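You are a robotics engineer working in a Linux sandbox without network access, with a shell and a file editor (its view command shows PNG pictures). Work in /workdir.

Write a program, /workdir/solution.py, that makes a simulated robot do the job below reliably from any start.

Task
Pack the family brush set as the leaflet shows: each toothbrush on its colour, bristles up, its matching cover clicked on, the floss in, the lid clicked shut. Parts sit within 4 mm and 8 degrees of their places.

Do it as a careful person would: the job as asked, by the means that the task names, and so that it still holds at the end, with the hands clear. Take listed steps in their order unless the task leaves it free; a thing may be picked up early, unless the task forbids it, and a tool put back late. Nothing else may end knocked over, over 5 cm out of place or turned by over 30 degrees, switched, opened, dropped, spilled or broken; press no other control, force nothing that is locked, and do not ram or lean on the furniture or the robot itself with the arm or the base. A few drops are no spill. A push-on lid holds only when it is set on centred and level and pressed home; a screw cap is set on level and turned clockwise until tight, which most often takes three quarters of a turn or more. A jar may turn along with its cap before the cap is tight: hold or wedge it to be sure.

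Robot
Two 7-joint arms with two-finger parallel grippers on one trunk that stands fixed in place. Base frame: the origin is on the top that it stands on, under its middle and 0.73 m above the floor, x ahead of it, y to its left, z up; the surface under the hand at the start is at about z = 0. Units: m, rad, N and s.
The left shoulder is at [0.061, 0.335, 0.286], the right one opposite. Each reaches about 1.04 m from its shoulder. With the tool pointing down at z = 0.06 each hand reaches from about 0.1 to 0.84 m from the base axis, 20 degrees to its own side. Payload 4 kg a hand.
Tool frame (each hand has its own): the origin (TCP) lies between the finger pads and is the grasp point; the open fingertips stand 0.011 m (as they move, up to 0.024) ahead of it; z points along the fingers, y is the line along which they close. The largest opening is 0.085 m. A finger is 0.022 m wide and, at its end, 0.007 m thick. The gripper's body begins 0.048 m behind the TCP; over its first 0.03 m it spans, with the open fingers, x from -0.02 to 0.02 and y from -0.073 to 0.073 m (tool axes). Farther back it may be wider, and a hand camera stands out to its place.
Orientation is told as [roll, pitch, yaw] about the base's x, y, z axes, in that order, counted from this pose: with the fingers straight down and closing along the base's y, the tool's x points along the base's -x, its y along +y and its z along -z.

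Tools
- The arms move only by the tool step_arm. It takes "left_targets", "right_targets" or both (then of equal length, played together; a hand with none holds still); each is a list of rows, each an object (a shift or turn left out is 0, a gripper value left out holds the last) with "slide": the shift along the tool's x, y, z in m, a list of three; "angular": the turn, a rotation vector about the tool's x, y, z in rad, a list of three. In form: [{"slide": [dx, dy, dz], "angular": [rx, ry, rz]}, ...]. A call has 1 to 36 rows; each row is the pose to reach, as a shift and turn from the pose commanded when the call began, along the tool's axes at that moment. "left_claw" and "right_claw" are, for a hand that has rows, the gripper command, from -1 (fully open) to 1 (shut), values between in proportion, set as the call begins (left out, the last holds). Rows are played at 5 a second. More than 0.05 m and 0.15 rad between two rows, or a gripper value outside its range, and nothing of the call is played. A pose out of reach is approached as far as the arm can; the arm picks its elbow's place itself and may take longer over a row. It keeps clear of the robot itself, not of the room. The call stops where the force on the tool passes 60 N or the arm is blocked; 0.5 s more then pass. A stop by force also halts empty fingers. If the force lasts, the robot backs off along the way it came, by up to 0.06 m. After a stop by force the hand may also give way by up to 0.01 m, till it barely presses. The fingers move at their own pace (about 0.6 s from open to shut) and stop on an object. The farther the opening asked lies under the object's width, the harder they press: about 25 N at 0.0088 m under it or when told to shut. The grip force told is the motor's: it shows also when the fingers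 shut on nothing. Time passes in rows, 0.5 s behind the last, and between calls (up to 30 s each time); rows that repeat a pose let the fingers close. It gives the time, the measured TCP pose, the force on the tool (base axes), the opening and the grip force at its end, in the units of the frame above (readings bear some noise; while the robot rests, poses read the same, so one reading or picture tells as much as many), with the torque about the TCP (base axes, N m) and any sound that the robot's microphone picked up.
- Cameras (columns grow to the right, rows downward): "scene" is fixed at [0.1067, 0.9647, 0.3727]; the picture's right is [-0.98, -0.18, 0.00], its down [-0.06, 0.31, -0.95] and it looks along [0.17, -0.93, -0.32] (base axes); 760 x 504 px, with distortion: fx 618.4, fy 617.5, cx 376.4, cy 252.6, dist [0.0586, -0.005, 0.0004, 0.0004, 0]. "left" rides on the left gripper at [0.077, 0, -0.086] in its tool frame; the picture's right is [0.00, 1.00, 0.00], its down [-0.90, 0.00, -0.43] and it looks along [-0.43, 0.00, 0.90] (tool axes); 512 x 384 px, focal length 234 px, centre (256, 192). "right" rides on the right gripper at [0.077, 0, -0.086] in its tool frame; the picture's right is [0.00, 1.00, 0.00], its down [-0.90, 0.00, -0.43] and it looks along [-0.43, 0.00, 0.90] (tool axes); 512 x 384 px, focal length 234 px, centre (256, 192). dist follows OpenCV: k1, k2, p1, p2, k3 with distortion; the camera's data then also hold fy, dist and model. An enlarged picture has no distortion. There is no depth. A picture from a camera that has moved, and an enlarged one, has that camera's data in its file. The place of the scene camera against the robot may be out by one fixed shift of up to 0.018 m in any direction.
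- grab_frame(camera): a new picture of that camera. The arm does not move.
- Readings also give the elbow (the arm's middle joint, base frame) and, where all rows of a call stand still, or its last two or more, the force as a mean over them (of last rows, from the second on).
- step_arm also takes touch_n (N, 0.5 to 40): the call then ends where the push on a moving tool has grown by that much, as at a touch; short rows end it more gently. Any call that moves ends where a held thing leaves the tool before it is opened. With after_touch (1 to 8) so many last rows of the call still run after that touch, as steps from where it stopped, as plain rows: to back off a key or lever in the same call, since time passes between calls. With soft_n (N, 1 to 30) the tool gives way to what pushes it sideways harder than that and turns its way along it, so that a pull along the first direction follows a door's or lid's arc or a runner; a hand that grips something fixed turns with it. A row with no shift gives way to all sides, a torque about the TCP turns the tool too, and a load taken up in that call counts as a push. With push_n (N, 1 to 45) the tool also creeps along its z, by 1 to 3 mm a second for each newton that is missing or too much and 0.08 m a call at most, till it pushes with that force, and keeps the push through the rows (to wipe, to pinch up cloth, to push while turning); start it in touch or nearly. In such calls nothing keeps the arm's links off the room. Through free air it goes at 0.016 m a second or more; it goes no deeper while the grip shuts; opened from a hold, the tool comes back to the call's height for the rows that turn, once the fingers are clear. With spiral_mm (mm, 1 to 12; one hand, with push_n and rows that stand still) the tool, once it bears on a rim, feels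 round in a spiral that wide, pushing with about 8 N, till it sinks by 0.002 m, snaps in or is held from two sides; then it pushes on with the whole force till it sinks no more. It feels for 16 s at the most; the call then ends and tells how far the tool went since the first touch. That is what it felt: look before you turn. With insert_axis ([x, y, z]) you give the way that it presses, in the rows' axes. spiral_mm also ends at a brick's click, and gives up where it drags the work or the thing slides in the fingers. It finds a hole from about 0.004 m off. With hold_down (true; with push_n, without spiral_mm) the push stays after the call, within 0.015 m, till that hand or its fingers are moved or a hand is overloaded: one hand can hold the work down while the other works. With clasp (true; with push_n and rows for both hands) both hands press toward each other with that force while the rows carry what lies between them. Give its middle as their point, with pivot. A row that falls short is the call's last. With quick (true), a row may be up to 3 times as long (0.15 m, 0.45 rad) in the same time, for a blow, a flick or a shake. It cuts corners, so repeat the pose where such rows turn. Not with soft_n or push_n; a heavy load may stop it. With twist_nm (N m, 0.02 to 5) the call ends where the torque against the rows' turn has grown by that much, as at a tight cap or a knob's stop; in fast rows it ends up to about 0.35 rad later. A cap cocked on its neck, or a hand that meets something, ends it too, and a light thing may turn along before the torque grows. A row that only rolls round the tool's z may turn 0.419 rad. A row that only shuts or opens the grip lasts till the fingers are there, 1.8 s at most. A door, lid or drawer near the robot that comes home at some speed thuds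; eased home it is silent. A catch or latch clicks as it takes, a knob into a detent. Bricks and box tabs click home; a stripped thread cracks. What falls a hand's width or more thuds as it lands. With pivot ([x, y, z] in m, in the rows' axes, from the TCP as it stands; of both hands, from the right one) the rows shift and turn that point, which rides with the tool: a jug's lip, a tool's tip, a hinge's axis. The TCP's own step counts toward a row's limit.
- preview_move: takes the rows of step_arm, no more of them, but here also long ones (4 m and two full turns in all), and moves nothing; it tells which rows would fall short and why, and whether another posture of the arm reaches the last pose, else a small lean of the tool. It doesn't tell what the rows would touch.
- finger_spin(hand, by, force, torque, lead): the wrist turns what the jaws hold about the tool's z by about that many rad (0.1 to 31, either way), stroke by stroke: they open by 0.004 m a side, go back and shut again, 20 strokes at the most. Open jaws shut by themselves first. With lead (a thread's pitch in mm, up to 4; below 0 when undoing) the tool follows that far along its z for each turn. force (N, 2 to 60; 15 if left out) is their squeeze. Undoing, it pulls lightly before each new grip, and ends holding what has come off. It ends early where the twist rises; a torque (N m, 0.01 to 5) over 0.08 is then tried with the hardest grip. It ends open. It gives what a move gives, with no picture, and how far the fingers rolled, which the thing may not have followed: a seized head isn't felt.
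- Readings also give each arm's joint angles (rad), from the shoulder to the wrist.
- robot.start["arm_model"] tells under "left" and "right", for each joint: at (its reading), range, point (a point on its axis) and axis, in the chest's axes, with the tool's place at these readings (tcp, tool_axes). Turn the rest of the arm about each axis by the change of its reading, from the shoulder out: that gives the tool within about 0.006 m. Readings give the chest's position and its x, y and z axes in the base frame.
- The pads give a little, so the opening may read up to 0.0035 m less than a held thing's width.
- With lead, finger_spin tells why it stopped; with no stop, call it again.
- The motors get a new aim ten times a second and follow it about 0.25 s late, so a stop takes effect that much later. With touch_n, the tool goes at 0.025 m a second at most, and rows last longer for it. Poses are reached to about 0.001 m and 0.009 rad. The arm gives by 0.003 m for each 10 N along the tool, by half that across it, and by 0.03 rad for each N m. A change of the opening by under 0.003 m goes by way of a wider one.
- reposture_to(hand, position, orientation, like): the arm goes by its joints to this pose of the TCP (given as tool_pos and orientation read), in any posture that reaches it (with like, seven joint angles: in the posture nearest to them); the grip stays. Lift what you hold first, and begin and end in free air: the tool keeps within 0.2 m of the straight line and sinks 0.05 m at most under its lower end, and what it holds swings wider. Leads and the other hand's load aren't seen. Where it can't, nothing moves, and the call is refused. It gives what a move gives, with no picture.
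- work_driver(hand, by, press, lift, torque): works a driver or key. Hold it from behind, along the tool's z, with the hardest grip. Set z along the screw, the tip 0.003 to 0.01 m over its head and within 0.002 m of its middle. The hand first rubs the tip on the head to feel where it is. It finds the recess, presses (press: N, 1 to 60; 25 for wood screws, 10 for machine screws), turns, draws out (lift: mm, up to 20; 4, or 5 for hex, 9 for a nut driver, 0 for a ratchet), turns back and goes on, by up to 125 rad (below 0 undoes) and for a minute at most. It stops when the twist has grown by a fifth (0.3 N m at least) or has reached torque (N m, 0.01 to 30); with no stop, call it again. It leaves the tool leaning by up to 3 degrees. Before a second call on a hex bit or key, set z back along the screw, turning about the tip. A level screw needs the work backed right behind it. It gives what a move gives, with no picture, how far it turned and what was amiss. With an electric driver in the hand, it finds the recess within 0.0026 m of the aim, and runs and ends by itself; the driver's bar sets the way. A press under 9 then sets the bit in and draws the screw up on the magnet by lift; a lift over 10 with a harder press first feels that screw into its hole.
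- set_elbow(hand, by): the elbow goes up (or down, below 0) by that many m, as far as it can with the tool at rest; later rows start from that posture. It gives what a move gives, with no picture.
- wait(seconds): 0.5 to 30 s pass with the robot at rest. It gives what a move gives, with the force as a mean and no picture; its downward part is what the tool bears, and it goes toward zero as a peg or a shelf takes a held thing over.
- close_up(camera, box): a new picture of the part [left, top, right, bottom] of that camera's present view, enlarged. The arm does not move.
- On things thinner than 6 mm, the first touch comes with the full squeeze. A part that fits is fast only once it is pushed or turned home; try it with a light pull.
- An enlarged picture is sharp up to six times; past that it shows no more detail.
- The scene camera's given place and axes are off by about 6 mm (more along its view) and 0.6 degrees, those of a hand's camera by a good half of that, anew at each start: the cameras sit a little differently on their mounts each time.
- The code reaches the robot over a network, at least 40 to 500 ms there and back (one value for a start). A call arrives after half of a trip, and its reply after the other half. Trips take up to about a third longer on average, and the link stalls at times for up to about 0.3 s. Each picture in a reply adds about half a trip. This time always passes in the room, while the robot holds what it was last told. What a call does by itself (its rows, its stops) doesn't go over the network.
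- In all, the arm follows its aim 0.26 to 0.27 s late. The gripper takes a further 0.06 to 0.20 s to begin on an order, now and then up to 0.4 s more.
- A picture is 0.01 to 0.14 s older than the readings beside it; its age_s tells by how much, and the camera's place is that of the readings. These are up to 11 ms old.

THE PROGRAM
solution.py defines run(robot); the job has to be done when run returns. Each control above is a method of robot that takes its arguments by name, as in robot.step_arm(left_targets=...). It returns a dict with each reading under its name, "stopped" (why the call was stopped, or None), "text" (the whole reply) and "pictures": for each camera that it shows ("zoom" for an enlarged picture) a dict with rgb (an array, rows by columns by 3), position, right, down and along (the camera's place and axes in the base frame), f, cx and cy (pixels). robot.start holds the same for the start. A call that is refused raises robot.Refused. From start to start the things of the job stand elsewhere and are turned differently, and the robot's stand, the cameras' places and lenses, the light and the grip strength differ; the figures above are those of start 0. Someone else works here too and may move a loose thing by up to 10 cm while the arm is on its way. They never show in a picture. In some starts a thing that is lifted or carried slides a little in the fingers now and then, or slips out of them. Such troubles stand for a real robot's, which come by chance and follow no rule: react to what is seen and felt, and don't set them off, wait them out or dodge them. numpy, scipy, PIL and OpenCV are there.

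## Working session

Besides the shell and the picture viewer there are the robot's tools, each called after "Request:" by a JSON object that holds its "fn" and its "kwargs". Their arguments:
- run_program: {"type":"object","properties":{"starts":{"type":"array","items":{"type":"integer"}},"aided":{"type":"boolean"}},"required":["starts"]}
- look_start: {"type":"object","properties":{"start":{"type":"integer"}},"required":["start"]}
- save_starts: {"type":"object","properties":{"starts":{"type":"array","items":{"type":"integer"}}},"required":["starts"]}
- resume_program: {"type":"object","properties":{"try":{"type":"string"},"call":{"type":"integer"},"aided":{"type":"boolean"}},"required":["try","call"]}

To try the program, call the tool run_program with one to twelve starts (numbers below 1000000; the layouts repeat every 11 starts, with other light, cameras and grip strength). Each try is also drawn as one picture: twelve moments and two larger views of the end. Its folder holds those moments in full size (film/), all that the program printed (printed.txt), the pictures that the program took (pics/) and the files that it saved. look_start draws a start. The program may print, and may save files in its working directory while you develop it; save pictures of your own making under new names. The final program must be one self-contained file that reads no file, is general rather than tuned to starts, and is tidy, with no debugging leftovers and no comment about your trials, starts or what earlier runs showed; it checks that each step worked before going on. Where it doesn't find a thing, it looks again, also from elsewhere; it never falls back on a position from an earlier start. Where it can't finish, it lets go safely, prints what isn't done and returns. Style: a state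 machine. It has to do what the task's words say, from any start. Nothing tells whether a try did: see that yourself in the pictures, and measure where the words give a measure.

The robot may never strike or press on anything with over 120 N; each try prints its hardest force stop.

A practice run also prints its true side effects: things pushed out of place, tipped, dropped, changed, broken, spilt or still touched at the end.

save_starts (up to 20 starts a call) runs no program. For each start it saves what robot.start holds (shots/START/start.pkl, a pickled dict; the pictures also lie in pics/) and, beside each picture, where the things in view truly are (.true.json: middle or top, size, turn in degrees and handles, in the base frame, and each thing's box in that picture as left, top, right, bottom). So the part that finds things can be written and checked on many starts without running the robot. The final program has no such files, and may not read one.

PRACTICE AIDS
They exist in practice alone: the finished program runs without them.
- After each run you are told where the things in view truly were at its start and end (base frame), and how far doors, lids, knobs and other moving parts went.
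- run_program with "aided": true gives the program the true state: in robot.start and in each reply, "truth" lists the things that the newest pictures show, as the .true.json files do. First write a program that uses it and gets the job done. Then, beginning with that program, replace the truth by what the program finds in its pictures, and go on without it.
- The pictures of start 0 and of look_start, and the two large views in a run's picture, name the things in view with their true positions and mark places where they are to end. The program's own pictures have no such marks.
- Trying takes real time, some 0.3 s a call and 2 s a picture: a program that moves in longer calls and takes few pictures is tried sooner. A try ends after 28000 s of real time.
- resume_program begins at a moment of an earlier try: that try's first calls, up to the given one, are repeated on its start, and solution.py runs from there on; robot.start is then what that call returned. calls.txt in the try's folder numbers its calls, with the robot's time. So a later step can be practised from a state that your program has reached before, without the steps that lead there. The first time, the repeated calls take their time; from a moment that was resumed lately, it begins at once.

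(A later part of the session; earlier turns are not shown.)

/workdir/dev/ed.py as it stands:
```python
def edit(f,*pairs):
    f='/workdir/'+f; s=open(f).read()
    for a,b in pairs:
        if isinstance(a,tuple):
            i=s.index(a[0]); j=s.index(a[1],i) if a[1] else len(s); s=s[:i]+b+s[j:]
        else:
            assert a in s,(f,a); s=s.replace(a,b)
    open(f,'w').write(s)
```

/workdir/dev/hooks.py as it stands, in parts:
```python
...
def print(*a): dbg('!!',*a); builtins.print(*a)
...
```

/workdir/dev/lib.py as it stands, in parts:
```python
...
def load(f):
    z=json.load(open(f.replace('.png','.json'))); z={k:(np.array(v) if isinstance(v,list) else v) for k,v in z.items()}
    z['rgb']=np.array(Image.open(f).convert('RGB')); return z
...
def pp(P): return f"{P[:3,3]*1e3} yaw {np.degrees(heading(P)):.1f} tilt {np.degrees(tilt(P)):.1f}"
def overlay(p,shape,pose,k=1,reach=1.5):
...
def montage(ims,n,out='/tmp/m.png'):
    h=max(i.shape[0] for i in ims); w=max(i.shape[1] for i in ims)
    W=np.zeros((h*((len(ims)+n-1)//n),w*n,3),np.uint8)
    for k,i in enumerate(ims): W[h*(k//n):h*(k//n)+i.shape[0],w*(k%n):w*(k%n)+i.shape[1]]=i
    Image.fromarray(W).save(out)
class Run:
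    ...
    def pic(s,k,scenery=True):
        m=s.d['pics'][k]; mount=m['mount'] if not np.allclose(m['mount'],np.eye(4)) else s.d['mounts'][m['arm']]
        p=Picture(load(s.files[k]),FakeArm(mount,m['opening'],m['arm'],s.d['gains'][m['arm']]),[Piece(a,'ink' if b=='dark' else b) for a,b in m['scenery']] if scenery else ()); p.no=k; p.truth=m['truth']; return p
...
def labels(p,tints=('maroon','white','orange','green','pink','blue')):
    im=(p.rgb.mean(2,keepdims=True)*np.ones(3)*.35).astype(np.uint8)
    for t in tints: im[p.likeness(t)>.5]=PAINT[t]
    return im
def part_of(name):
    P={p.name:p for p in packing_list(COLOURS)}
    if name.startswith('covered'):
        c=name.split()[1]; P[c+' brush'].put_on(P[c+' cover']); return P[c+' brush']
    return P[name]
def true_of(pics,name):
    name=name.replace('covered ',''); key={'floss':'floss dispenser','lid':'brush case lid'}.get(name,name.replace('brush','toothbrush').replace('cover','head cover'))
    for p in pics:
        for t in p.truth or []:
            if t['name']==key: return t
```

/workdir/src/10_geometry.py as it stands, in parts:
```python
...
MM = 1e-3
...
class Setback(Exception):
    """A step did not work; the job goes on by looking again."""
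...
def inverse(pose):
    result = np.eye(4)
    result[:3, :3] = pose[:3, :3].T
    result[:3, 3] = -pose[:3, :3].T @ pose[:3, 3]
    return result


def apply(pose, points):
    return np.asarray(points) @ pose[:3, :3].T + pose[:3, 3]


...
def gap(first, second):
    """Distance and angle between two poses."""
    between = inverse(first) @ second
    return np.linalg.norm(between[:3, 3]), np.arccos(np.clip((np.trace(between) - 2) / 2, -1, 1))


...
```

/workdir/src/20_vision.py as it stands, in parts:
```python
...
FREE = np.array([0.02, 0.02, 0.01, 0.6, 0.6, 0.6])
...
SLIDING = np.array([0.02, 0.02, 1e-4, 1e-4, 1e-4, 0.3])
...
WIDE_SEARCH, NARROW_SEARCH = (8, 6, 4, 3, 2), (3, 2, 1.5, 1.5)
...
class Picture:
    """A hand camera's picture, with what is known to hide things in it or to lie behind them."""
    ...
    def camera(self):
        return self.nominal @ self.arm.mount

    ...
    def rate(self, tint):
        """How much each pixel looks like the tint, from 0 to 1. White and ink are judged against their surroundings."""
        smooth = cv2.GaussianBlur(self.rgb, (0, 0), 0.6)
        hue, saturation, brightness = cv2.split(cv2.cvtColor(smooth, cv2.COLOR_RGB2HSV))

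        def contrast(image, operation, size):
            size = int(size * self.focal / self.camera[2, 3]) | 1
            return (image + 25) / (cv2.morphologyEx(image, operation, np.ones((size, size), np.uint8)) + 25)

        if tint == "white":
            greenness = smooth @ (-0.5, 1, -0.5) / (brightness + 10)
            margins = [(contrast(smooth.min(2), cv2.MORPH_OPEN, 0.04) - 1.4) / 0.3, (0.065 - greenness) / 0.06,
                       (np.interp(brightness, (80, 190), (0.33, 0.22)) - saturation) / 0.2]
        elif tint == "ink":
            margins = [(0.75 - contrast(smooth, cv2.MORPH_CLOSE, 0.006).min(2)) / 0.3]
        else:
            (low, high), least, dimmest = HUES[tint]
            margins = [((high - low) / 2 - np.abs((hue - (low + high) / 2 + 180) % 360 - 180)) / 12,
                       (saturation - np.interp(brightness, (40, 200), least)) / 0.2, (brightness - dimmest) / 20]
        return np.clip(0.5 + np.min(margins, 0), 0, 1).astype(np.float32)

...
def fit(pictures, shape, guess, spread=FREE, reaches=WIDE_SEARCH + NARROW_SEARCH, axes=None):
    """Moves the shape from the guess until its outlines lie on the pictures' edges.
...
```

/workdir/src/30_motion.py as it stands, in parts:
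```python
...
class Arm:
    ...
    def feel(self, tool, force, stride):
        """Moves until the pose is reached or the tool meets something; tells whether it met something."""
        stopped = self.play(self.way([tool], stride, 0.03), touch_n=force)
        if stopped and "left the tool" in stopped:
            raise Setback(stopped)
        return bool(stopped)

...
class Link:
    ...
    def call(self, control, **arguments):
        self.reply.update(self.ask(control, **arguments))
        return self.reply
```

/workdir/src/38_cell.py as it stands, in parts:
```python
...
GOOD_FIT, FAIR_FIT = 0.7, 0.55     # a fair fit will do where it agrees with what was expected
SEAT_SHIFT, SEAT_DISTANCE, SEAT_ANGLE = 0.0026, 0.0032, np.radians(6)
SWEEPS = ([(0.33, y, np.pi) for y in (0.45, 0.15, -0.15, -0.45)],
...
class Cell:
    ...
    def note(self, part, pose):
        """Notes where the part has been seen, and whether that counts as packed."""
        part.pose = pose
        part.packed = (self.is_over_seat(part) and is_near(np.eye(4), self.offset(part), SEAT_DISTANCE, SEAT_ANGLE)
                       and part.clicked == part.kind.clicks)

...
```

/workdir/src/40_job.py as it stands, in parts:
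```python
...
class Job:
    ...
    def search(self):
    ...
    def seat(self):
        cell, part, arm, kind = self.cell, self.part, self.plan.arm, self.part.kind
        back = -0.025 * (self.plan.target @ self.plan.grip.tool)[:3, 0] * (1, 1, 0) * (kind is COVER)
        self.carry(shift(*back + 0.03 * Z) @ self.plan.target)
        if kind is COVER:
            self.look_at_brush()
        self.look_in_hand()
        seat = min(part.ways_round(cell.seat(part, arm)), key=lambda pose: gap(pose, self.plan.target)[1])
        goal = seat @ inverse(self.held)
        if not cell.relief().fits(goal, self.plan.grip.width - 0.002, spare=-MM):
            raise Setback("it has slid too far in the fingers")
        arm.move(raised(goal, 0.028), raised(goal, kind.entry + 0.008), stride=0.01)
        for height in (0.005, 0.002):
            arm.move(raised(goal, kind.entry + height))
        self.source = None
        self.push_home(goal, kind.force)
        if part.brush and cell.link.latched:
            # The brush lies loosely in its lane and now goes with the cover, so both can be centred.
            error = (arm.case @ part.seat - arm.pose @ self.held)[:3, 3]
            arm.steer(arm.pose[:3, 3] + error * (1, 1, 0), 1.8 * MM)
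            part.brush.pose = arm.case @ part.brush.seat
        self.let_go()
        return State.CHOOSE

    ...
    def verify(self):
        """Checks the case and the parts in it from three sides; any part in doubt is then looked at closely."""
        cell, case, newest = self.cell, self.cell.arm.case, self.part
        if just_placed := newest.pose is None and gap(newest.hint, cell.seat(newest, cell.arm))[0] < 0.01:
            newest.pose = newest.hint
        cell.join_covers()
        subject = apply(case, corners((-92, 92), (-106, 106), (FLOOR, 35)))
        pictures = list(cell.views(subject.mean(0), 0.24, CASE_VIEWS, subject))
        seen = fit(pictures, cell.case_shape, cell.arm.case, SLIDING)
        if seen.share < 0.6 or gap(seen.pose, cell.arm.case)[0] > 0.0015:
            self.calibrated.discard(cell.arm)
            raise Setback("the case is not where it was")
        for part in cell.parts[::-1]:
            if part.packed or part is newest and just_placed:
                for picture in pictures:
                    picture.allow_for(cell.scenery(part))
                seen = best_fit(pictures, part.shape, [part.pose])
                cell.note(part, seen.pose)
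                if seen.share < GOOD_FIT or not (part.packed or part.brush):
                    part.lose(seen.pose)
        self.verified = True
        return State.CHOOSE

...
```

```bash
cd /workdir; cat > /tmp/c.py <<'EOF'
from lib import *
import lib
from multiprocessing import Pool
old=Picture.rate
def make(q,base,cap):
    def rate(self,tint):
        if tint!='white': return old(self,tint)
        smooth = cv2.GaussianBlur(self.rgb, (0, 0), 0.6)
        hue, saturation, brightness = cv2.split(cv2.cvtColor(smooth, cv2.COLOR_RGB2HSV))
        def contrast(image, operation, size):
            size = int(size * self.focal / self.camera[2, 3]) | 1
            return (image + 25) / (cv2.morphologyEx(image, operation, np.ones((size, size), np.uint8)) + 25)
        greenness = smooth @ (-0.5, 1, -0.5) / (brightness + 10)
        cast=np.clip(np.percentile(saturation[::4,::4],q)-base,0,cap)
        margins = [(contrast(smooth.min(2), cv2.MORPH_OPEN, 0.04) - 1.4) / 0.3, (0.065 - greenness) / 0.06,
                       (np.interp(brightness, (80, 190), (0.33, 0.22))+cast - saturation) / 0.2]
        return np.clip(0.5 + np.min(margins, 0), 0, 1).astype(np.float32)
    return rate
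V=[old,make(50,.42,.15),make(65,.44,.15),make(75,.46,.14)]
def one(d):
    n=int(d.split('/')[3][:3]); st=d.split('/')[3].split('start')[1]
    r=Run(n,st); out=[]
    for l in r.log:
        if l['what'] in('examine','pick','look_at_brush') and (l['name']=='floss' or l['name'] in('pink brush','orange brush') and n>=37):
            P=part_of(l['name']); row=[]
            for v in V:
                Picture.rate=v
                ps=[r.pic(k) for k in l['pics']]
                f=fit(ps,P.shape,l['pose'],FREE if l['what']=='examine' else SLIDING,NARROW_SEARCH)
                row.append((f.share,gap(f.pose,l['pose'])[0]*1e3))
            out.append((d.split('/')[3],l['name'],l['what'],l['pics'],l['share'],np.array(row)))
    return out
ds=sorted(glob.glob('/workdir/runs/03[0-8]_start*/log.pkl'))
with Pool(2) as p: R=sum(p.map(one,ds),[])
pickle.dump(R,open('/tmp/floss2.pkl','wb'))
for nm in('floss','brush'):
  for w in('examine','pick','look_at_brush'):
    A=np.array([r[5] for r in R if nm in r[1] and r[2]==w and r[4]>.62])
    if len(A): print(nm,w,len(A),'mean',A[:,:,0].mean(0),'min',A[:,:,0].min(0),'worst loss',(A[:,:,0]-A[:,:1,0]).min(0),'move',A[:,:,1].mean(0),A[:,:,1].max(0))
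for r in R:
    if r[1]=='floss' and r[5][:,0].min()<.8: print(r[0],r[2],r[3],round(r[4],2),r[5][:,0])
EOF
time ./py /tmp/c.py
```

```text
floss examine 106 mean [0.91 0.92 0.91 0.91] min [0.65 0.55 0.53 0.54] worst loss [ 0.   -0.12 -0.14 -0.16] move [0.06 0.07 0.08 0.12] [2.36 1.42 2.81 3.11]
floss pick 83 mean [0.9  0.91 0.91 0.91] min [0.65 0.65 0.65 0.65] worst loss [ 0.   -0.01 -0.01 -0.01] move [0.02 0.02 0.02 0.02] [0.11 0.11 0.11 0.11]
brush examine 47 mean [0.93 0.94 0.94 0.94] min [0.9  0.91 0.91 0.91] worst loss [ 0.   -0.01 -0.01 -0.01] move [0.04 0.04 0.04 0.04] [0.27 0.24 0.25 0.19]
brush pick 46 mean [0.91 0.92 0.92 0.92] min [0.79 0.84 0.84 0.84] worst loss [ 0. -0. -0. -0.] move [0.01 0.02 0.02 0.02] [0.05 0.06 0.06 0.07]
brush look_at_brush 46 mean [0.91 0.88 0.86 0.87] min [0.81 0.8  0.79 0.77] worst loss [ 0.   -0.1  -0.16 -0.18] move [0.17 0.18 0.18 0.18] [0.33 0.33 0.33 0.33]
030_start26 examine [110, 111, 112] 0.68 [0.67 0.55 0.53 0.54]
030_start26 pick [118] 0.75 [0.75 0.75 0.88 0.88]
030_start35 examine [128, 129, 130] 0.57 [0.54 0.54 0.49 0.51]
030_start36 pick [128] 0.78 [0.78 0.78 0.78 0.78]
030_start36 examine [132, 133, 134] 0.59 [0.55 0.55 0.51 0.53]
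030_start37 pick [132] 0.48 [0.48 0.48 0.48 0.48]
030_start37 pick [136] 0.74 [0.74 0.8  0.8  0.78]
030_start37 examine [140, 141, 142] 0.53 [0.49 0.51 0.56 0.51]
030_start37 examine [143, 144, 145] 0.41 [0.43 0.41 0.31 0.38]
030_start38 examine [104, 105, 106] 0.87 [0.87 0.87 0.72 0.7 ]
030_start38 examine [107, 108, 109] 0.73 [0.68 0.72 0.66 0.74]
030_start40 examine [141, 142, 143] 0.33 [0.36 0.31 0.3  0.29]
032_start0 pick [108] 0.79 [0.79 0.93 0.94 0.94]
032_start3 pick [116] 0.75 [0.75 0.75 0.75 0.75]
032_start4 pick [109] 0.77 [0.78 0.8  0.8  0.78]
032_start6 pick [108] 0.0 [0. 0. 0. 0.]
032_start6 examine [109, 110, 111] 0.5 [0.49 0.49 0.49 0.49]
032_start6 pick [115] 0.74 [0.74 0.75 0.75 0.75]
033_start102 pick [113] 0.7 [0.7 0.7 0.7 0.7]
033_start105 pick [108] 0.75 [0.75 0.76 0.76 0.75]
033_start106 examine [42, 43, 44] 0.71 [0.72 0.92 0.92 0.92]
033_start106 pick [104] 0.67 [0.67 0.68 0.88 0.87]
033_start109 pick [116] 0.79 [0.79 0.79 0.79 0.79]
033_start110 pick [116] 0.76 [0.76 0.76 0.76 0.76]
035_start53 examine [110, 111, 112] 0.82 [0.84 0.81 0.8  0.8 ]
035_start54 pick [118] 0.76 [0.76 0.76 0.76 0.76]
035_start84 examine [108, 109, 110] 0.28 [0.29 0.29 0.3  0.3 ]
037_start201 pick [118] 0.65 [0.65 0.65 0.65 0.65]
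037_start202 pick [92] 0.44 [0.44 0.45 0.45 0.44]
037_start204 pick [96] 0.74 [0.74 0.75 0.75 0.75]
037_start208 pick [102] 0.8 [0.8 0.8 0.8 0.8]
038_start1216 examine [42, 43, 44] 0.66 [0.65 0.94 0.94 0.93]
038_start1216 examine [45, 46, 47] 0.41 [0.35 0.35 0.39 0.4 ]
038_start1216 examine [48, 49, 50] 0.2 [0.17 0.16 0.16 0.16]
038_start1216 examine [51, 52, 53] 0.52 [0.52 0.54 0.46 0.53]
038_start1216 examine [54, 55, 56] 0.5 [0.42 0.41 0.35 0.38]
038_start1216 examine [62, 63, 64] 0.34 [0.32 0.32 0.32 0.32]
038_start1216 examine [68, 69, 70] 0.59 [0.39 0.53 0.37 0.4 ]
038_start1216 examine [81, 82, 83] 0.22 [0.19 0.19 0.33 0.31]
038_start1216 examine [84, 85, 86] 0.0 [0. 0. 0. 0.]
038_start1216 examine [87, 88, 89] 0.46 [0.48 0.42 0.43 0.44]
038_start1216 examine [90, 91, 92] 0.38 [0.38 0.38 0.38 0.38]
038_start1216 examine [158, 159, 160] 0.72 [0.73 0.93 0.92 0.89]
038_start1216 pick [161] 0.65 [0.65 0.76 0.76 0.76]
038_start1219 examine [96, 97, 98] 0.85 [0.86 0.85 0.79 0.76]
real	0m55.679s
user	1m40.038s
sys	0m3.322s
```

```bash
cd /workdir; python3 - <<'EOF'
s=open('/tmp/c.py').read()
s=s.replace("cast=np.clip(np.percentile(saturation[::4,::4],q)-base,0,cap)","bare=self.tops==0; cast=np.clip(np.percentile(saturation[bare],q)-base,0,cap)*bare if bare.any() else 0")
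open('/tmp/c.py','w').write(s)
EOF
./py /tmp/c.py | grep -v "examine \[.*\] 0\.[0-4]"
cat > /tmp/a.py <<'EOF'
from lib import *
P=part_of('floss'); ims=[]; lab=[]
for n,st,k in((37,201,118),(33,102,113),(37,204,96),(33,110,116)):
    r=Run(n,st); l=next(l for l in r.log if l['pics']==[k]); p=r.pic(k); ims.append(overlay(p,P.shape,l['pose'])); lab.append(labels(p,('white','ink')))
montage(ims+lab,4)
EOF
./py /tmp/a.py
```

```text
floss examine 106 mean [0.91 0.92 0.92 0.92] min [0.65 0.67 0.67 0.67] worst loss [ 0. -0. -0. -0.] move [0.06 0.07 0.07 0.07] [2.36 2.36 2.36 2.36]
floss pick 83 mean [0.9  0.91 0.91 0.91] min [0.65 0.65 0.65 0.65] worst loss [0. 0. 0. 0.] move [0.02 0.02 0.02 0.02] [0.11 0.11 0.11 0.11]
brush examine 47 mean [0.93 0.94 0.94 0.94] min [0.9  0.91 0.91 0.91] worst loss [ 0.   -0.01 -0.01 -0.  ] move [0.04 0.04 0.04 0.04] [0.27 0.27 0.27 0.27]
brush pick 46 mean [0.91 0.92 0.92 0.92] min [0.79 0.84 0.84 0.84] worst loss [ 0.   -0.01 -0.01 -0.  ] move [0.01 0.02 0.02 0.02] [0.05 0.06 0.06 0.06]
brush look_at_brush 46 mean [0.91 0.91 0.91 0.91] min [0.81 0.81 0.81 0.81] worst loss [0. 0. 0. 0.] move [0.17 0.17 0.17 0.17] [0.33 0.33 0.33 0.33]
030_start26 examine [110, 111, 112] 0.68 [0.67 0.67 0.67 0.67]
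030_start26 pick [118] 0.75 [0.75 0.75 0.75 0.75]
030_start35 examine [128, 129, 130] 0.57 [0.54 0.55 0.54 0.54]
030_start36 pick [128] 0.78 [0.78 0.78 0.78 0.78]
030_start36 examine [132, 133, 134] 0.59 [0.55 0.55 0.55 0.55]
030_start37 pick [132] 0.48 [0.48 0.48 0.48 0.48]
030_start37 pick [136] 0.74 [0.74 0.8  0.8  0.78]
030_start37 examine [140, 141, 142] 0.53 [0.49 0.49 0.49 0.49]
030_start38 examine [107, 108, 109] 0.73 [0.68 0.68 0.68 0.68]
032_start0 pick [108] 0.79 [0.79 0.93 0.94 0.94]
032_start3 pick [116] 0.75 [0.75 0.75 0.75 0.75]
032_start4 pick [109] 0.77 [0.78 0.81 0.8  0.78]
032_start6 pick [108] 0.0 [0. 0. 0. 0.]
032_start6 examine [109, 110, 111] 0.5 [0.49 0.49 0.49 0.49]
032_start6 pick [115] 0.74 [0.74 0.75 0.75 0.75]
033_start102 pick [113] 0.7 [0.7 0.7 0.7 0.7]
033_start105 pick [108] 0.75 [0.75 0.76 0.76 0.75]
033_start106 examine [42, 43, 44] 0.71 [0.72 0.92 0.92 0.92]
033_start106 pick [104] 0.67 [0.67 0.86 0.88 0.87]
033_start109 pick [116] 0.79 [0.79 0.79 0.79 0.79]
033_start110 pick [116] 0.76 [0.76 0.76 0.76 0.76]
035_start54 pick [118] 0.76 [0.76 0.76 0.76 0.76]
037_start201 pick [118] 0.65 [0.65 0.65 0.65 0.65]
037_start202 pick [92] 0.44 [0.44 0.45 0.45 0.44]
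037_start204 pick [96] 0.74 [0.74 0.75 0.75 0.75]
037_start208 pick [102] 0.8 [0.8 0.8 0.8 0.8]
038_start1216 examine [42, 43, 44] 0.66 [0.65 0.94 0.94 0.93]
038_start1216 examine [51, 52, 53] 0.52 [0.52 0.55 0.46 0.52]
038_start1216 examine [54, 55, 56] 0.5 [0.42 0.42 0.38 0.37]
038_start1216 examine [68, 69, 70] 0.59 [0.39 0.29 0.42 0.39]
038_start1216 examine [158, 159, 160] 0.72 [0.73 0.93 0.92 0.9 ]
038_start1216 pick [161] 0.65 [0.65 0.76 0.76 0.76]
```

View /tmp/m.png

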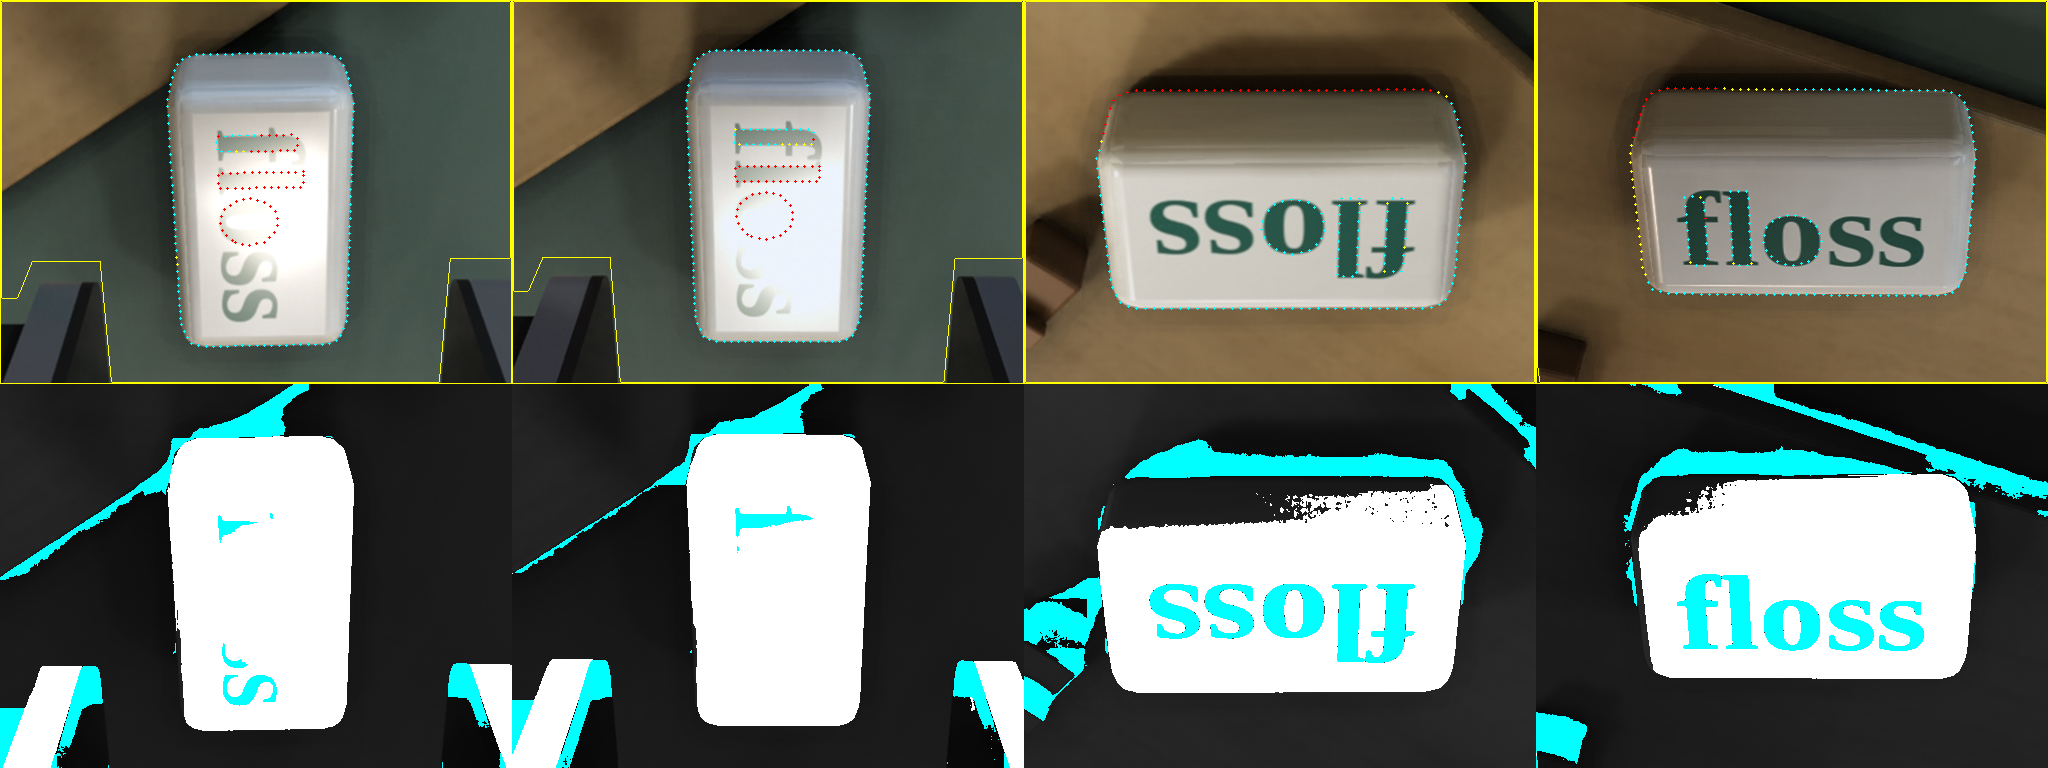

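```bash
cd /workdir; cat > /tmp/e.py <<'EOF'
from ed import edit
edit('src/20_vision.py',
('''            greenness = smooth @ (-0.5, 1, -0.5) / (brightness + 10)
''','''            # Shaded sides take on the colour of the board, the more so the warmer the light.
            bare, greenness = self.tops == 0, smooth @ (-0.5, 1, -0.5) / (brightness + 10)
            cast = bare * np.clip(np.median(saturation[bare]) - 0.42, 0, 0.15) if bare.any() else 0
'''),
('(np.interp(brightness, (80, 190), (0.33, 0.22)) - saturation) / 0.2]','(np.interp(brightness, (80, 190), (0.33, 0.22)) + cast - saturation) / 0.2]'))
EOF
./py /tmp/e.py; cat runs/0{2[5-9],3}*/printed.txt | grep "Could not" | sed -E 's/\((covered )?(orange|green|pink|blue) /(/; s/[0-9.]+ mm/N mm/g; s/row [0-9]+ \(\w+ hand\)/row/' | cut -c1-130 | sort | uniq -c | sort -rn | head -40; grep -l "nowhere" runs/0{2[5-9],3}*/printed.txt
python3 - <<'EOF'
import glob,re
for f in sorted(glob.glob('/workdir/runs/0[23]*/debug.txt')):
    for m in re.finditer(r'   pick (.*?) pics \[\d+\] \[(.*?)\] rot .*? share (0\.[3-6]\d)/(\d+)(.*)',open(f).read()):
        if float(m[3])<.66: print(f.split('/')[3],m[1],m[2],m[3],m[4],m[5][:50])
EOF
```

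```text
     48 Could not put it in its place and press it home (brush): the held thing left the tool (injected)
     18 Could not put it in its place and press it home (cover): the held thing left the tool (injected)
     16 Could not put it in its place and press it home (cover): stopped in row: the held thing left the tool; the commanded pose is now t
     13 Could not pass it to the other hand (brush): it cannot be made out in the hand
     11 Could not take it (cover): it is no longer where it was
     10 Could not take it (brush): the fingers met something
      9 Could not put it in its place and press it home (floss): the held thing left the tool (injected)
      9 Could not find a part and measure how it lies (brush): the right arm has no free way
      8 Could not take it (floss): step_arm was refused: row 13 steps farther than a row can; nothing moved
      7 Could not take it (cover): no grip reaches it
      7 Could not make room for the hand (brush): no grip reaches it
      6 Could not take it (cover): the fingers closed to N mm
      6 Could not put it in its place and press it home (lid): stopped in row: the held thing left the tool; the commanded pose is now the
      5 Could not put it in its place and press it home (lid): the held thing left the tool (injected)
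      5 Could not put it in its place and press it home (brush): stopped in row: the held thing left the tool; the commanded pose is now t
      5 Could not make room for the hand (cover): no grip reaches it
      4 Could not set it down, to take it anew (cover): the held thing left the tool (injected)
      4 Could not put it in its place and press it home (brush): it cannot be made out in the hand
      3 Could not take it (floss): it is no longer where it was
      3 Could not take it (brush): the fingers closed to N mm
      3 Could not put it in its place and press it home (floss): stopped in row: the held thing left the tool; the commanded pose is now t
      3 Could not put it in its place and press it home (cover): its brush is not where it was
      3 Could not find a part and measure how it lies (floss): it is nowhere to be seen
      2 Could not take it (cover): the fingers met something
      2 Could not set it down, to take it anew (floss): the held thing left the tool (injected)
      2 Could not put it in its place and press it home (floss): it has slid too far in the fingers
      2 Could not put it in its place and press it home (cover): it has slid too far in the fingers
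      2 Could not make room for the hand (floss): no grip reaches it
      1 Could not take it (floss): the fingers closed to N mm
      1 Could not take it (brush): it is no longer where it was
      1 Could not set it down, to take it anew (cover): stopped in row: the held thing left the tool; the commanded pose is now the measur
      1 Could not set it down, to take it anew (brush): the held thing left the tool (injected)
      1 Could not set it down, to take it anew (brush): stopped in row: the held thing left the tool; the commanded pose is now the measur
      1 Could not put it in its place and press it home (cover): it has slipped
      1 Could not pass it to the other hand (brush): stopped in row: the held thing left the tool; the commanded pose is now the measured 
      1 Could not find a part and measure how it lies (floss): the right arm has no free way
      1 Could not find a part and measure how it lies (floss): reposture_to was refused: it found no way there; nothing moved
      1 Could not calibrate the hands' cameras on the case: the right arm fell short by N mm and 0.04 rad
      1 Could not calibrate the hands' cameras on the case: reposture_to was refused: it found no way there; nothing moved
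runs/029_start31/printed.txt
runs/038_start1216/printed.txt
025_start3 pink brush -5.5  0.3  0.2 0.48 289  TRUE [322.  16.  31.] yaw -90.0 tilt 40 bias [-0.
029_start33 green cover -6.4  0.2 -0.6 0.33 89  TRUE [389. 211.  17.] yaw 89.0 tilt 0 bias [ 0.1 
030_start37 floss  0.4 -0.3 -0.  0.48 195  TRUE [408. 324.  19.] yaw -20.0 tilt 0 bias [ 0.2
030_start40 green brush -0.7  0.4 -0.  0.64 224  TRUE [165. 379.  26.] yaw -90.0 tilt 0 bias [ 0.5
031_start1 orange cover -5.4  0.7  0.  0.53 81  TRUE [248.  92.  29.] yaw 90.0 tilt 0 bias [-0.2 
037_start201 floss 0.1 0.3 0.  0.65 198   bias [-0.   0.2 -0.3]
037_start202 floss  0.5 -0.9 -0.  0.44 193   bias [ 0.9  0.2 -0. ]
038_start1216 floss -0.  0. -0. 0.65 197   bias [-0.7 -1.1 -0.2]
038_start1217 green brush -2.  -0.6  0.  0.64 218   bias [-0.7  0.4  0.7]
```

```bash
cd /workdir; ls runs/038_start1213; cat > /tmp/along.py <<'EOF'
import glob,re,sys,numpy as np
np.set_printoptions(precision=2,suppress=True,linewidth=200)
R=[]
for f in sorted(glob.glob(f'/workdir/runs/{sys.argv[1]}_start*/debug.txt')):
    txt=open(f).read()
    for m in re.finditer(r'^SEAT (\w+) cover call.*?^VERIFY.*?(?=^[A-Z])',txt,re.S|re.M):
        b=m[0]
        if '!!' in b or 'step steer' not in b: continue
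        v=re.search(r'verify covered '+m[1]+r' brush pics \[.*?\] seat\[(.*?)\]',b)
        if not v: continue
        vec=lambda s:np.array(s.split(),float)
        goal=vec(re.search(r'step steer \[(.*?)\]',b)[1]); feel=vec(re.search(r'step feel \[(.*?)\]',b)[1])
        pre=[vec(p) for p in re.findall(r'step \d+ \[(.*?)\]',b.split('step steer')[0])]
        post=[vec(p) for p in re.findall(r'step \d+ \[(.*?)\]',b.split('step steer')[1])]
        last=([pre[-1]]+post)[-2]
        arm=re.findall(r'plan (left|right)',txt[:m.start()])[-1]
        R.append((feel[1]-goal[1],pre[-1][1]-goal[1],last[1]-goal[1],post[-1][1]-goal[1],vec(v[1])[0],len(post)-1,arm=='left'))
R=np.array(R); print(len(R)); print('rms',np.sqrt((R**2).mean(0)),'mean',R.mean(0))
for i,n in enumerate(['brush before','after ease','after steer','after open']):
    print(n,'resid',np.std(R[:,4]-R[:,i]).round(2),'mean',np.mean(R[:,4]-R[:,i]).round(2),'corr',np.corrcoef(R[:,4],R[:,i])[0,1].round(2))
for a in (0,1): S=R[R[:,6]==a]; print('arm',a,len(S),(S[:,4]-S[:,2]).mean().round(2),(S[:,4]-S[:,2]).std().round(2))
print(R[np.argsort(-abs(R[:,4]))[:14]])
EOF
python3 /tmp/along.py '03[78]'
```

```text
calls.txt
debug.txt
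film
film.png
log.pkl
pics
printed.txt
solution.py
90
rms [0.79 1.12 0.8  0.81 1.04 0.45 0.82] mean [-0.16 -0.19 -0.09 -0.08 -0.17  0.2   0.67]
brush before resid 1.07 mean -0.01 corr 0.32
after ease resid 1.2 mean 0.02 corr 0.37
after steer resid 0.68 mean -0.08 corr 0.75
after open resid 0.67 mean -0.09 corr 0.76
arm 0 30 -0.28 0.49
arm 1 60 0.02 0.74
[[-1.6 -2.3 -1.5 -1.1 -3.2  1.   0. ]
 [ 0.2  0.3  0.3  0.9  2.7  0.   1. ]
 [-0.7 -1.4 -1.4 -1.2 -2.7  0.   1. ]
 [ 0.3 -0.5 -0.5  0.  -2.4  0.   1. ]
 [-0.5 -2.4  0.1  0.9  2.2  1.   1. ]
 [-0.3 -1.8 -1.8 -1.6 -2.   0.   1. ]
 [-0.1  1.8  1.8  1.8  1.9  0.   1. ]
 [ 0.  -0.8 -0.8 -0.8 -1.8  0.   1. ]
 [-0.5 -1.3 -1.3 -1.1 -1.7  0.   1. ]
 [-0.3 -0.5 -0.5 -0.9 -1.6  0.   1. ]
 [-0.9 -0.7 -0.7 -0.7 -1.6  0.   1. ]
 [-1.  -2.3  0.4  0.5  1.4  1.   1. ]
 [ 1.4  2.3 -0.9 -1.  -1.3  1.   1. ]
 [ 1.   1.5  1.5  1.2  1.3  0.   0. ]]
```

```bash
cd /workdir; cat > /tmp/d.py <<'EOF'
from lib import *
for st,name in((1216,'covered pink brush'),(1213,'covered blue brush')):
    r=Run(38,st); print(st,{k:v[:3,3]*1e3 for k,v in r.d['cases'].items()})
    for l in r.log:
        if l['name'] in(name,'case') and l['what'] in('verify','examine') and l['pics'][0]>100: print(l['what'],l['name'],l['pics'],r.d['pics'][l['pics'][0]]['arm'],pp(l['pose']),round(l['share'],2))
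# aided runs: last verify against the truth in the same pictures
E=[]
for d in sorted(glob.glob('/workdir/runs/03[236]_start*/log.pkl')):
    D=pickle.load(open(d,'rb')); case=None
    for l in D['log']:
        if l['what']!='verify': continue
        T={t['name']:t for k in l['pics'] for t in D['pics'][k]['truth'] or []}
        if l['name']=='case': case=l; continue
        if 'brush' in l['name'] and l['share']>.8 and 'brush case' in T:
            t=T.get(l['name'].replace('covered ','').replace('brush','toothbrush'))
            if t is None: continue
            tc=np.array(T['brush case']['centre']); arm=D['pics'][l['pics'][0]]['arm']
            true=(np.array(t['centre'])-tc)[:2]*1e3
            E.append((*((l['pose'][:2,3]-D['cases'][arm][:2,3])*1e3-true),*((l['pose'][:2,3]-case['pose'][:2,3])*1e3-true),*((l['pose'][:2,3]-tc[:2])*1e3-true),'covered' in l['name']))
E=np.array(E)
for c in(0,1): S=E[E[:,6]==c]; print(len(S),'mean',S.mean(0),'sd',S.std(0),'max',abs(S).max(0))
EOF
./py /tmp/d.py
```

```text
1216 {'left': array([274.33, -29.87,   0.91]), 'right': array([275.52, -30.14,   0.38])}
verify case [104, 105, 106] right [276.19 -30.19   0.44] yaw -0.1 tilt 0.0 0.96
verify case [109, 110, 111] right [275.67 -30.26   0.42] yaw -0.1 tilt 0.0 0.94
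verify case [114, 115, 116] left [273.53 -29.71   0.67] yaw -0.0 tilt 0.0 0.95
verify case [119, 120, 121] left [273.37 -29.81   1.01] yaw -0.0 tilt 0.0 0.96
verify case [125, 126, 127] left [273.66 -29.88   0.85] yaw -0.0 tilt 0.0 0.99
verify case [131, 132, 133] left [273.43 -29.86   0.94] yaw -0.0 tilt 0.0 0.97
verify case [137, 138, 139] left [273.37 -29.96   0.76] yaw -0.1 tilt 0.0 0.98
verify covered pink brush [137, 138, 139] left [306.15 -28.25  26.08] yaw 89.7 tilt 0.0 0.97
verify case [147, 148, 149] left [274.31 -30.38   0.89] yaw 0.1 tilt 0.0 0.97
verify covered pink brush [147, 148, 149] left [306.91 -28.47  26.37] yaw 89.8 tilt 0.0 0.97
verify case [155, 156, 157] left [274.3  -30.51   0.82] yaw 0.0 tilt 0.0 0.94
verify covered pink brush [155, 156, 157] left [306.43 -28.49  26.52] yaw 90.0 tilt 0.0 0.93
verify case [163, 164, 165] left [274.36 -30.41   0.85] yaw 0.0 tilt 0.0 0.91
verify covered pink brush [163, 164, 165] left [306.52 -28.38  26.34] yaw 90.0 tilt 0.0 0.94
1213 {'left': array([275.32, -29.21,   0.35]), 'right': array([274.99, -30.25,   0.44])}
verify case [105, 106, 107] left [275.07 -29.5    0.38] yaw 0.2 tilt 0.0 0.95
verify covered blue brush [105, 106, 107] left [337.96 -27.15  26.03] yaw 90.5 tilt 0.0 0.97
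examine covered blue brush [108, 109, 110] left [337.98 -27.44  26.29] yaw 90.5 tilt 0.0 0.94
verify case [113, 114, 115] right [274.9  -30.53   0.35] yaw 0.3 tilt 0.0 0.9
verify covered blue brush [113, 114, 115] right [337.8  -28.51  26.1 ] yaw 90.5 tilt 0.0 0.91
382 mean [-0.29 -0.25 -0.3  -0.26 -0.08 -0.43  0.  ] sd [0.75 0.34 0.42 0.37 0.7  0.63 0.  ] max [1.92 1.52 1.23 1.29 1.91 1.88 0.  ]
358 mean [-0.45 -0.13 -0.3  -0.11 -0.15 -0.27  1.  ] sd [0.76 0.45 0.45 0.37 0.65 0.66 0.  ] max [1.96 1.67 1.32 1.1  1.96 1.83 1.  ]
```

```bash
cd /workdir; cat > /tmp/d.py <<'EOF'
from lib import *
import collections
E=collections.defaultdict(list)
for d in sorted(glob.glob('/workdir/runs/03[78]_start*/log.pkl')):
    D=pickle.load(open(d,'rb')); case=None; worst=collections.defaultdict(lambda:np.zeros(2))
    for l in D['log']:
        if l['what']!='verify': continue
        if l['name']=='case': case=l; continue
        if l['name'].endswith('cover') or l['share']<.7: continue
        P=part_of(l['name']); arm=D['pics'][l['pics'][0]]['arm']; row=[]
        for C in (D['cases'][arm],case['pose']):
            off=inverse(C@P.seat)@l['pose']; marks=np.outer((0,P.kind.top[0]*MM),X)
            row.append(np.linalg.norm((apply(off,marks)-marks)[:,:2],axis=1).max()*1e3)
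        worst[l['name']]=np.maximum(worst[l['name']],row)
    for n,w in worst.items(): E[n.split()[0] if n.startswith(('cov','fl')) else 'brush'].append(w)
for k,A in E.items():
    A=np.array(A); print(k,len(A),'worst look per part: share over 2.0/2.2/2.4/2.6, plain',[(A[:,0]>t).mean().round(2) for t in(2,2.2,2.4,2.6)],'relative',[(A[:,1]>t).mean().round(2) for t in(2,2.2,2.4,2.6)])
EOF
./py /tmp/d.py
```

```text
brush 92 worst look per part: share over 2.0/2.2/2.4/2.6, plain [np.float64(0.1), np.float64(0.05), np.float64(0.03), np.float64(0.03)] relative [np.float64(0.04), np.float64(0.03), np.float64(0.01), np.float64(0.0)]
covered 92 worst look per part: share over 2.0/2.2/2.4/2.6, plain [np.float64(0.22), np.float64(0.15), np.float64(0.11), np.float64(0.08)] relative [np.float64(0.08), np.float64(0.08), np.float64(0.08), np.float64(0.04)]
floss 23 worst look per part: share over 2.0/2.2/2.4/2.6, plain [np.float64(0.13), np.float64(0.13), np.float64(0.13), np.float64(0.04)] relative [np.float64(0.13), np.float64(0.04), np.float64(0.04), np.float64(0.04)]
```

```bash
cd /workdir; cat > /tmp/e.py <<'EOF'
from ed import edit
edit('src/40_job.py',
('''            raise Setback("the case is not where it was")
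        for part in cell.parts[::-1]:
''','''            raise Setback("the case is not where it was")
        # Measured against the case in the same pictures, the parts' places are free of the arm's own errors.
        correction = cell.arm.case @ inverse(seen.pose)
        for part in cell.parts[::-1]:
'''),
('''                cell.note(part, seen.pose)
                if seen.share < GOOD_FIT or not (part.packed or part.brush):''','''                cell.note(part, correction @ seen.pose)
                if seen.share < GOOD_FIT or not (part.packed or part.brush):'''),
('error * (1, 1, 0), 1.8 * MM)','error * (1, 1, 0), 1.1 * MM)'))
edit('src/38_cell.py',('SEAT_SHIFT, SEAT_DISTANCE, SEAT_ANGLE = 0.0026,','SEAT_SHIFT, SEAT_DISTANCE, SEAT_ANGLE = 0.0024,'))
EOF
./py /tmp/e.py; ./build; grep -h "examine lid.*seat\[" runs/03[4-8]*/debug.txt | sed -E 's/.*seat\[(.*)\] rot.*/\1/' | python3 -c "
import sys,numpy as np
A=np.array([l.split() for l in sys.stdin],float); print(len(A),np.sort(np.hypot(A[:,0],A[:,1]))[-8:].round(1),np.sort(A[:,2])[[0,-2,-1]])"
```

```text
36 [1.  1.  1.1 1.1 1.1 1.1 1.2 1.3] [0.4 1.4 1.4]
```

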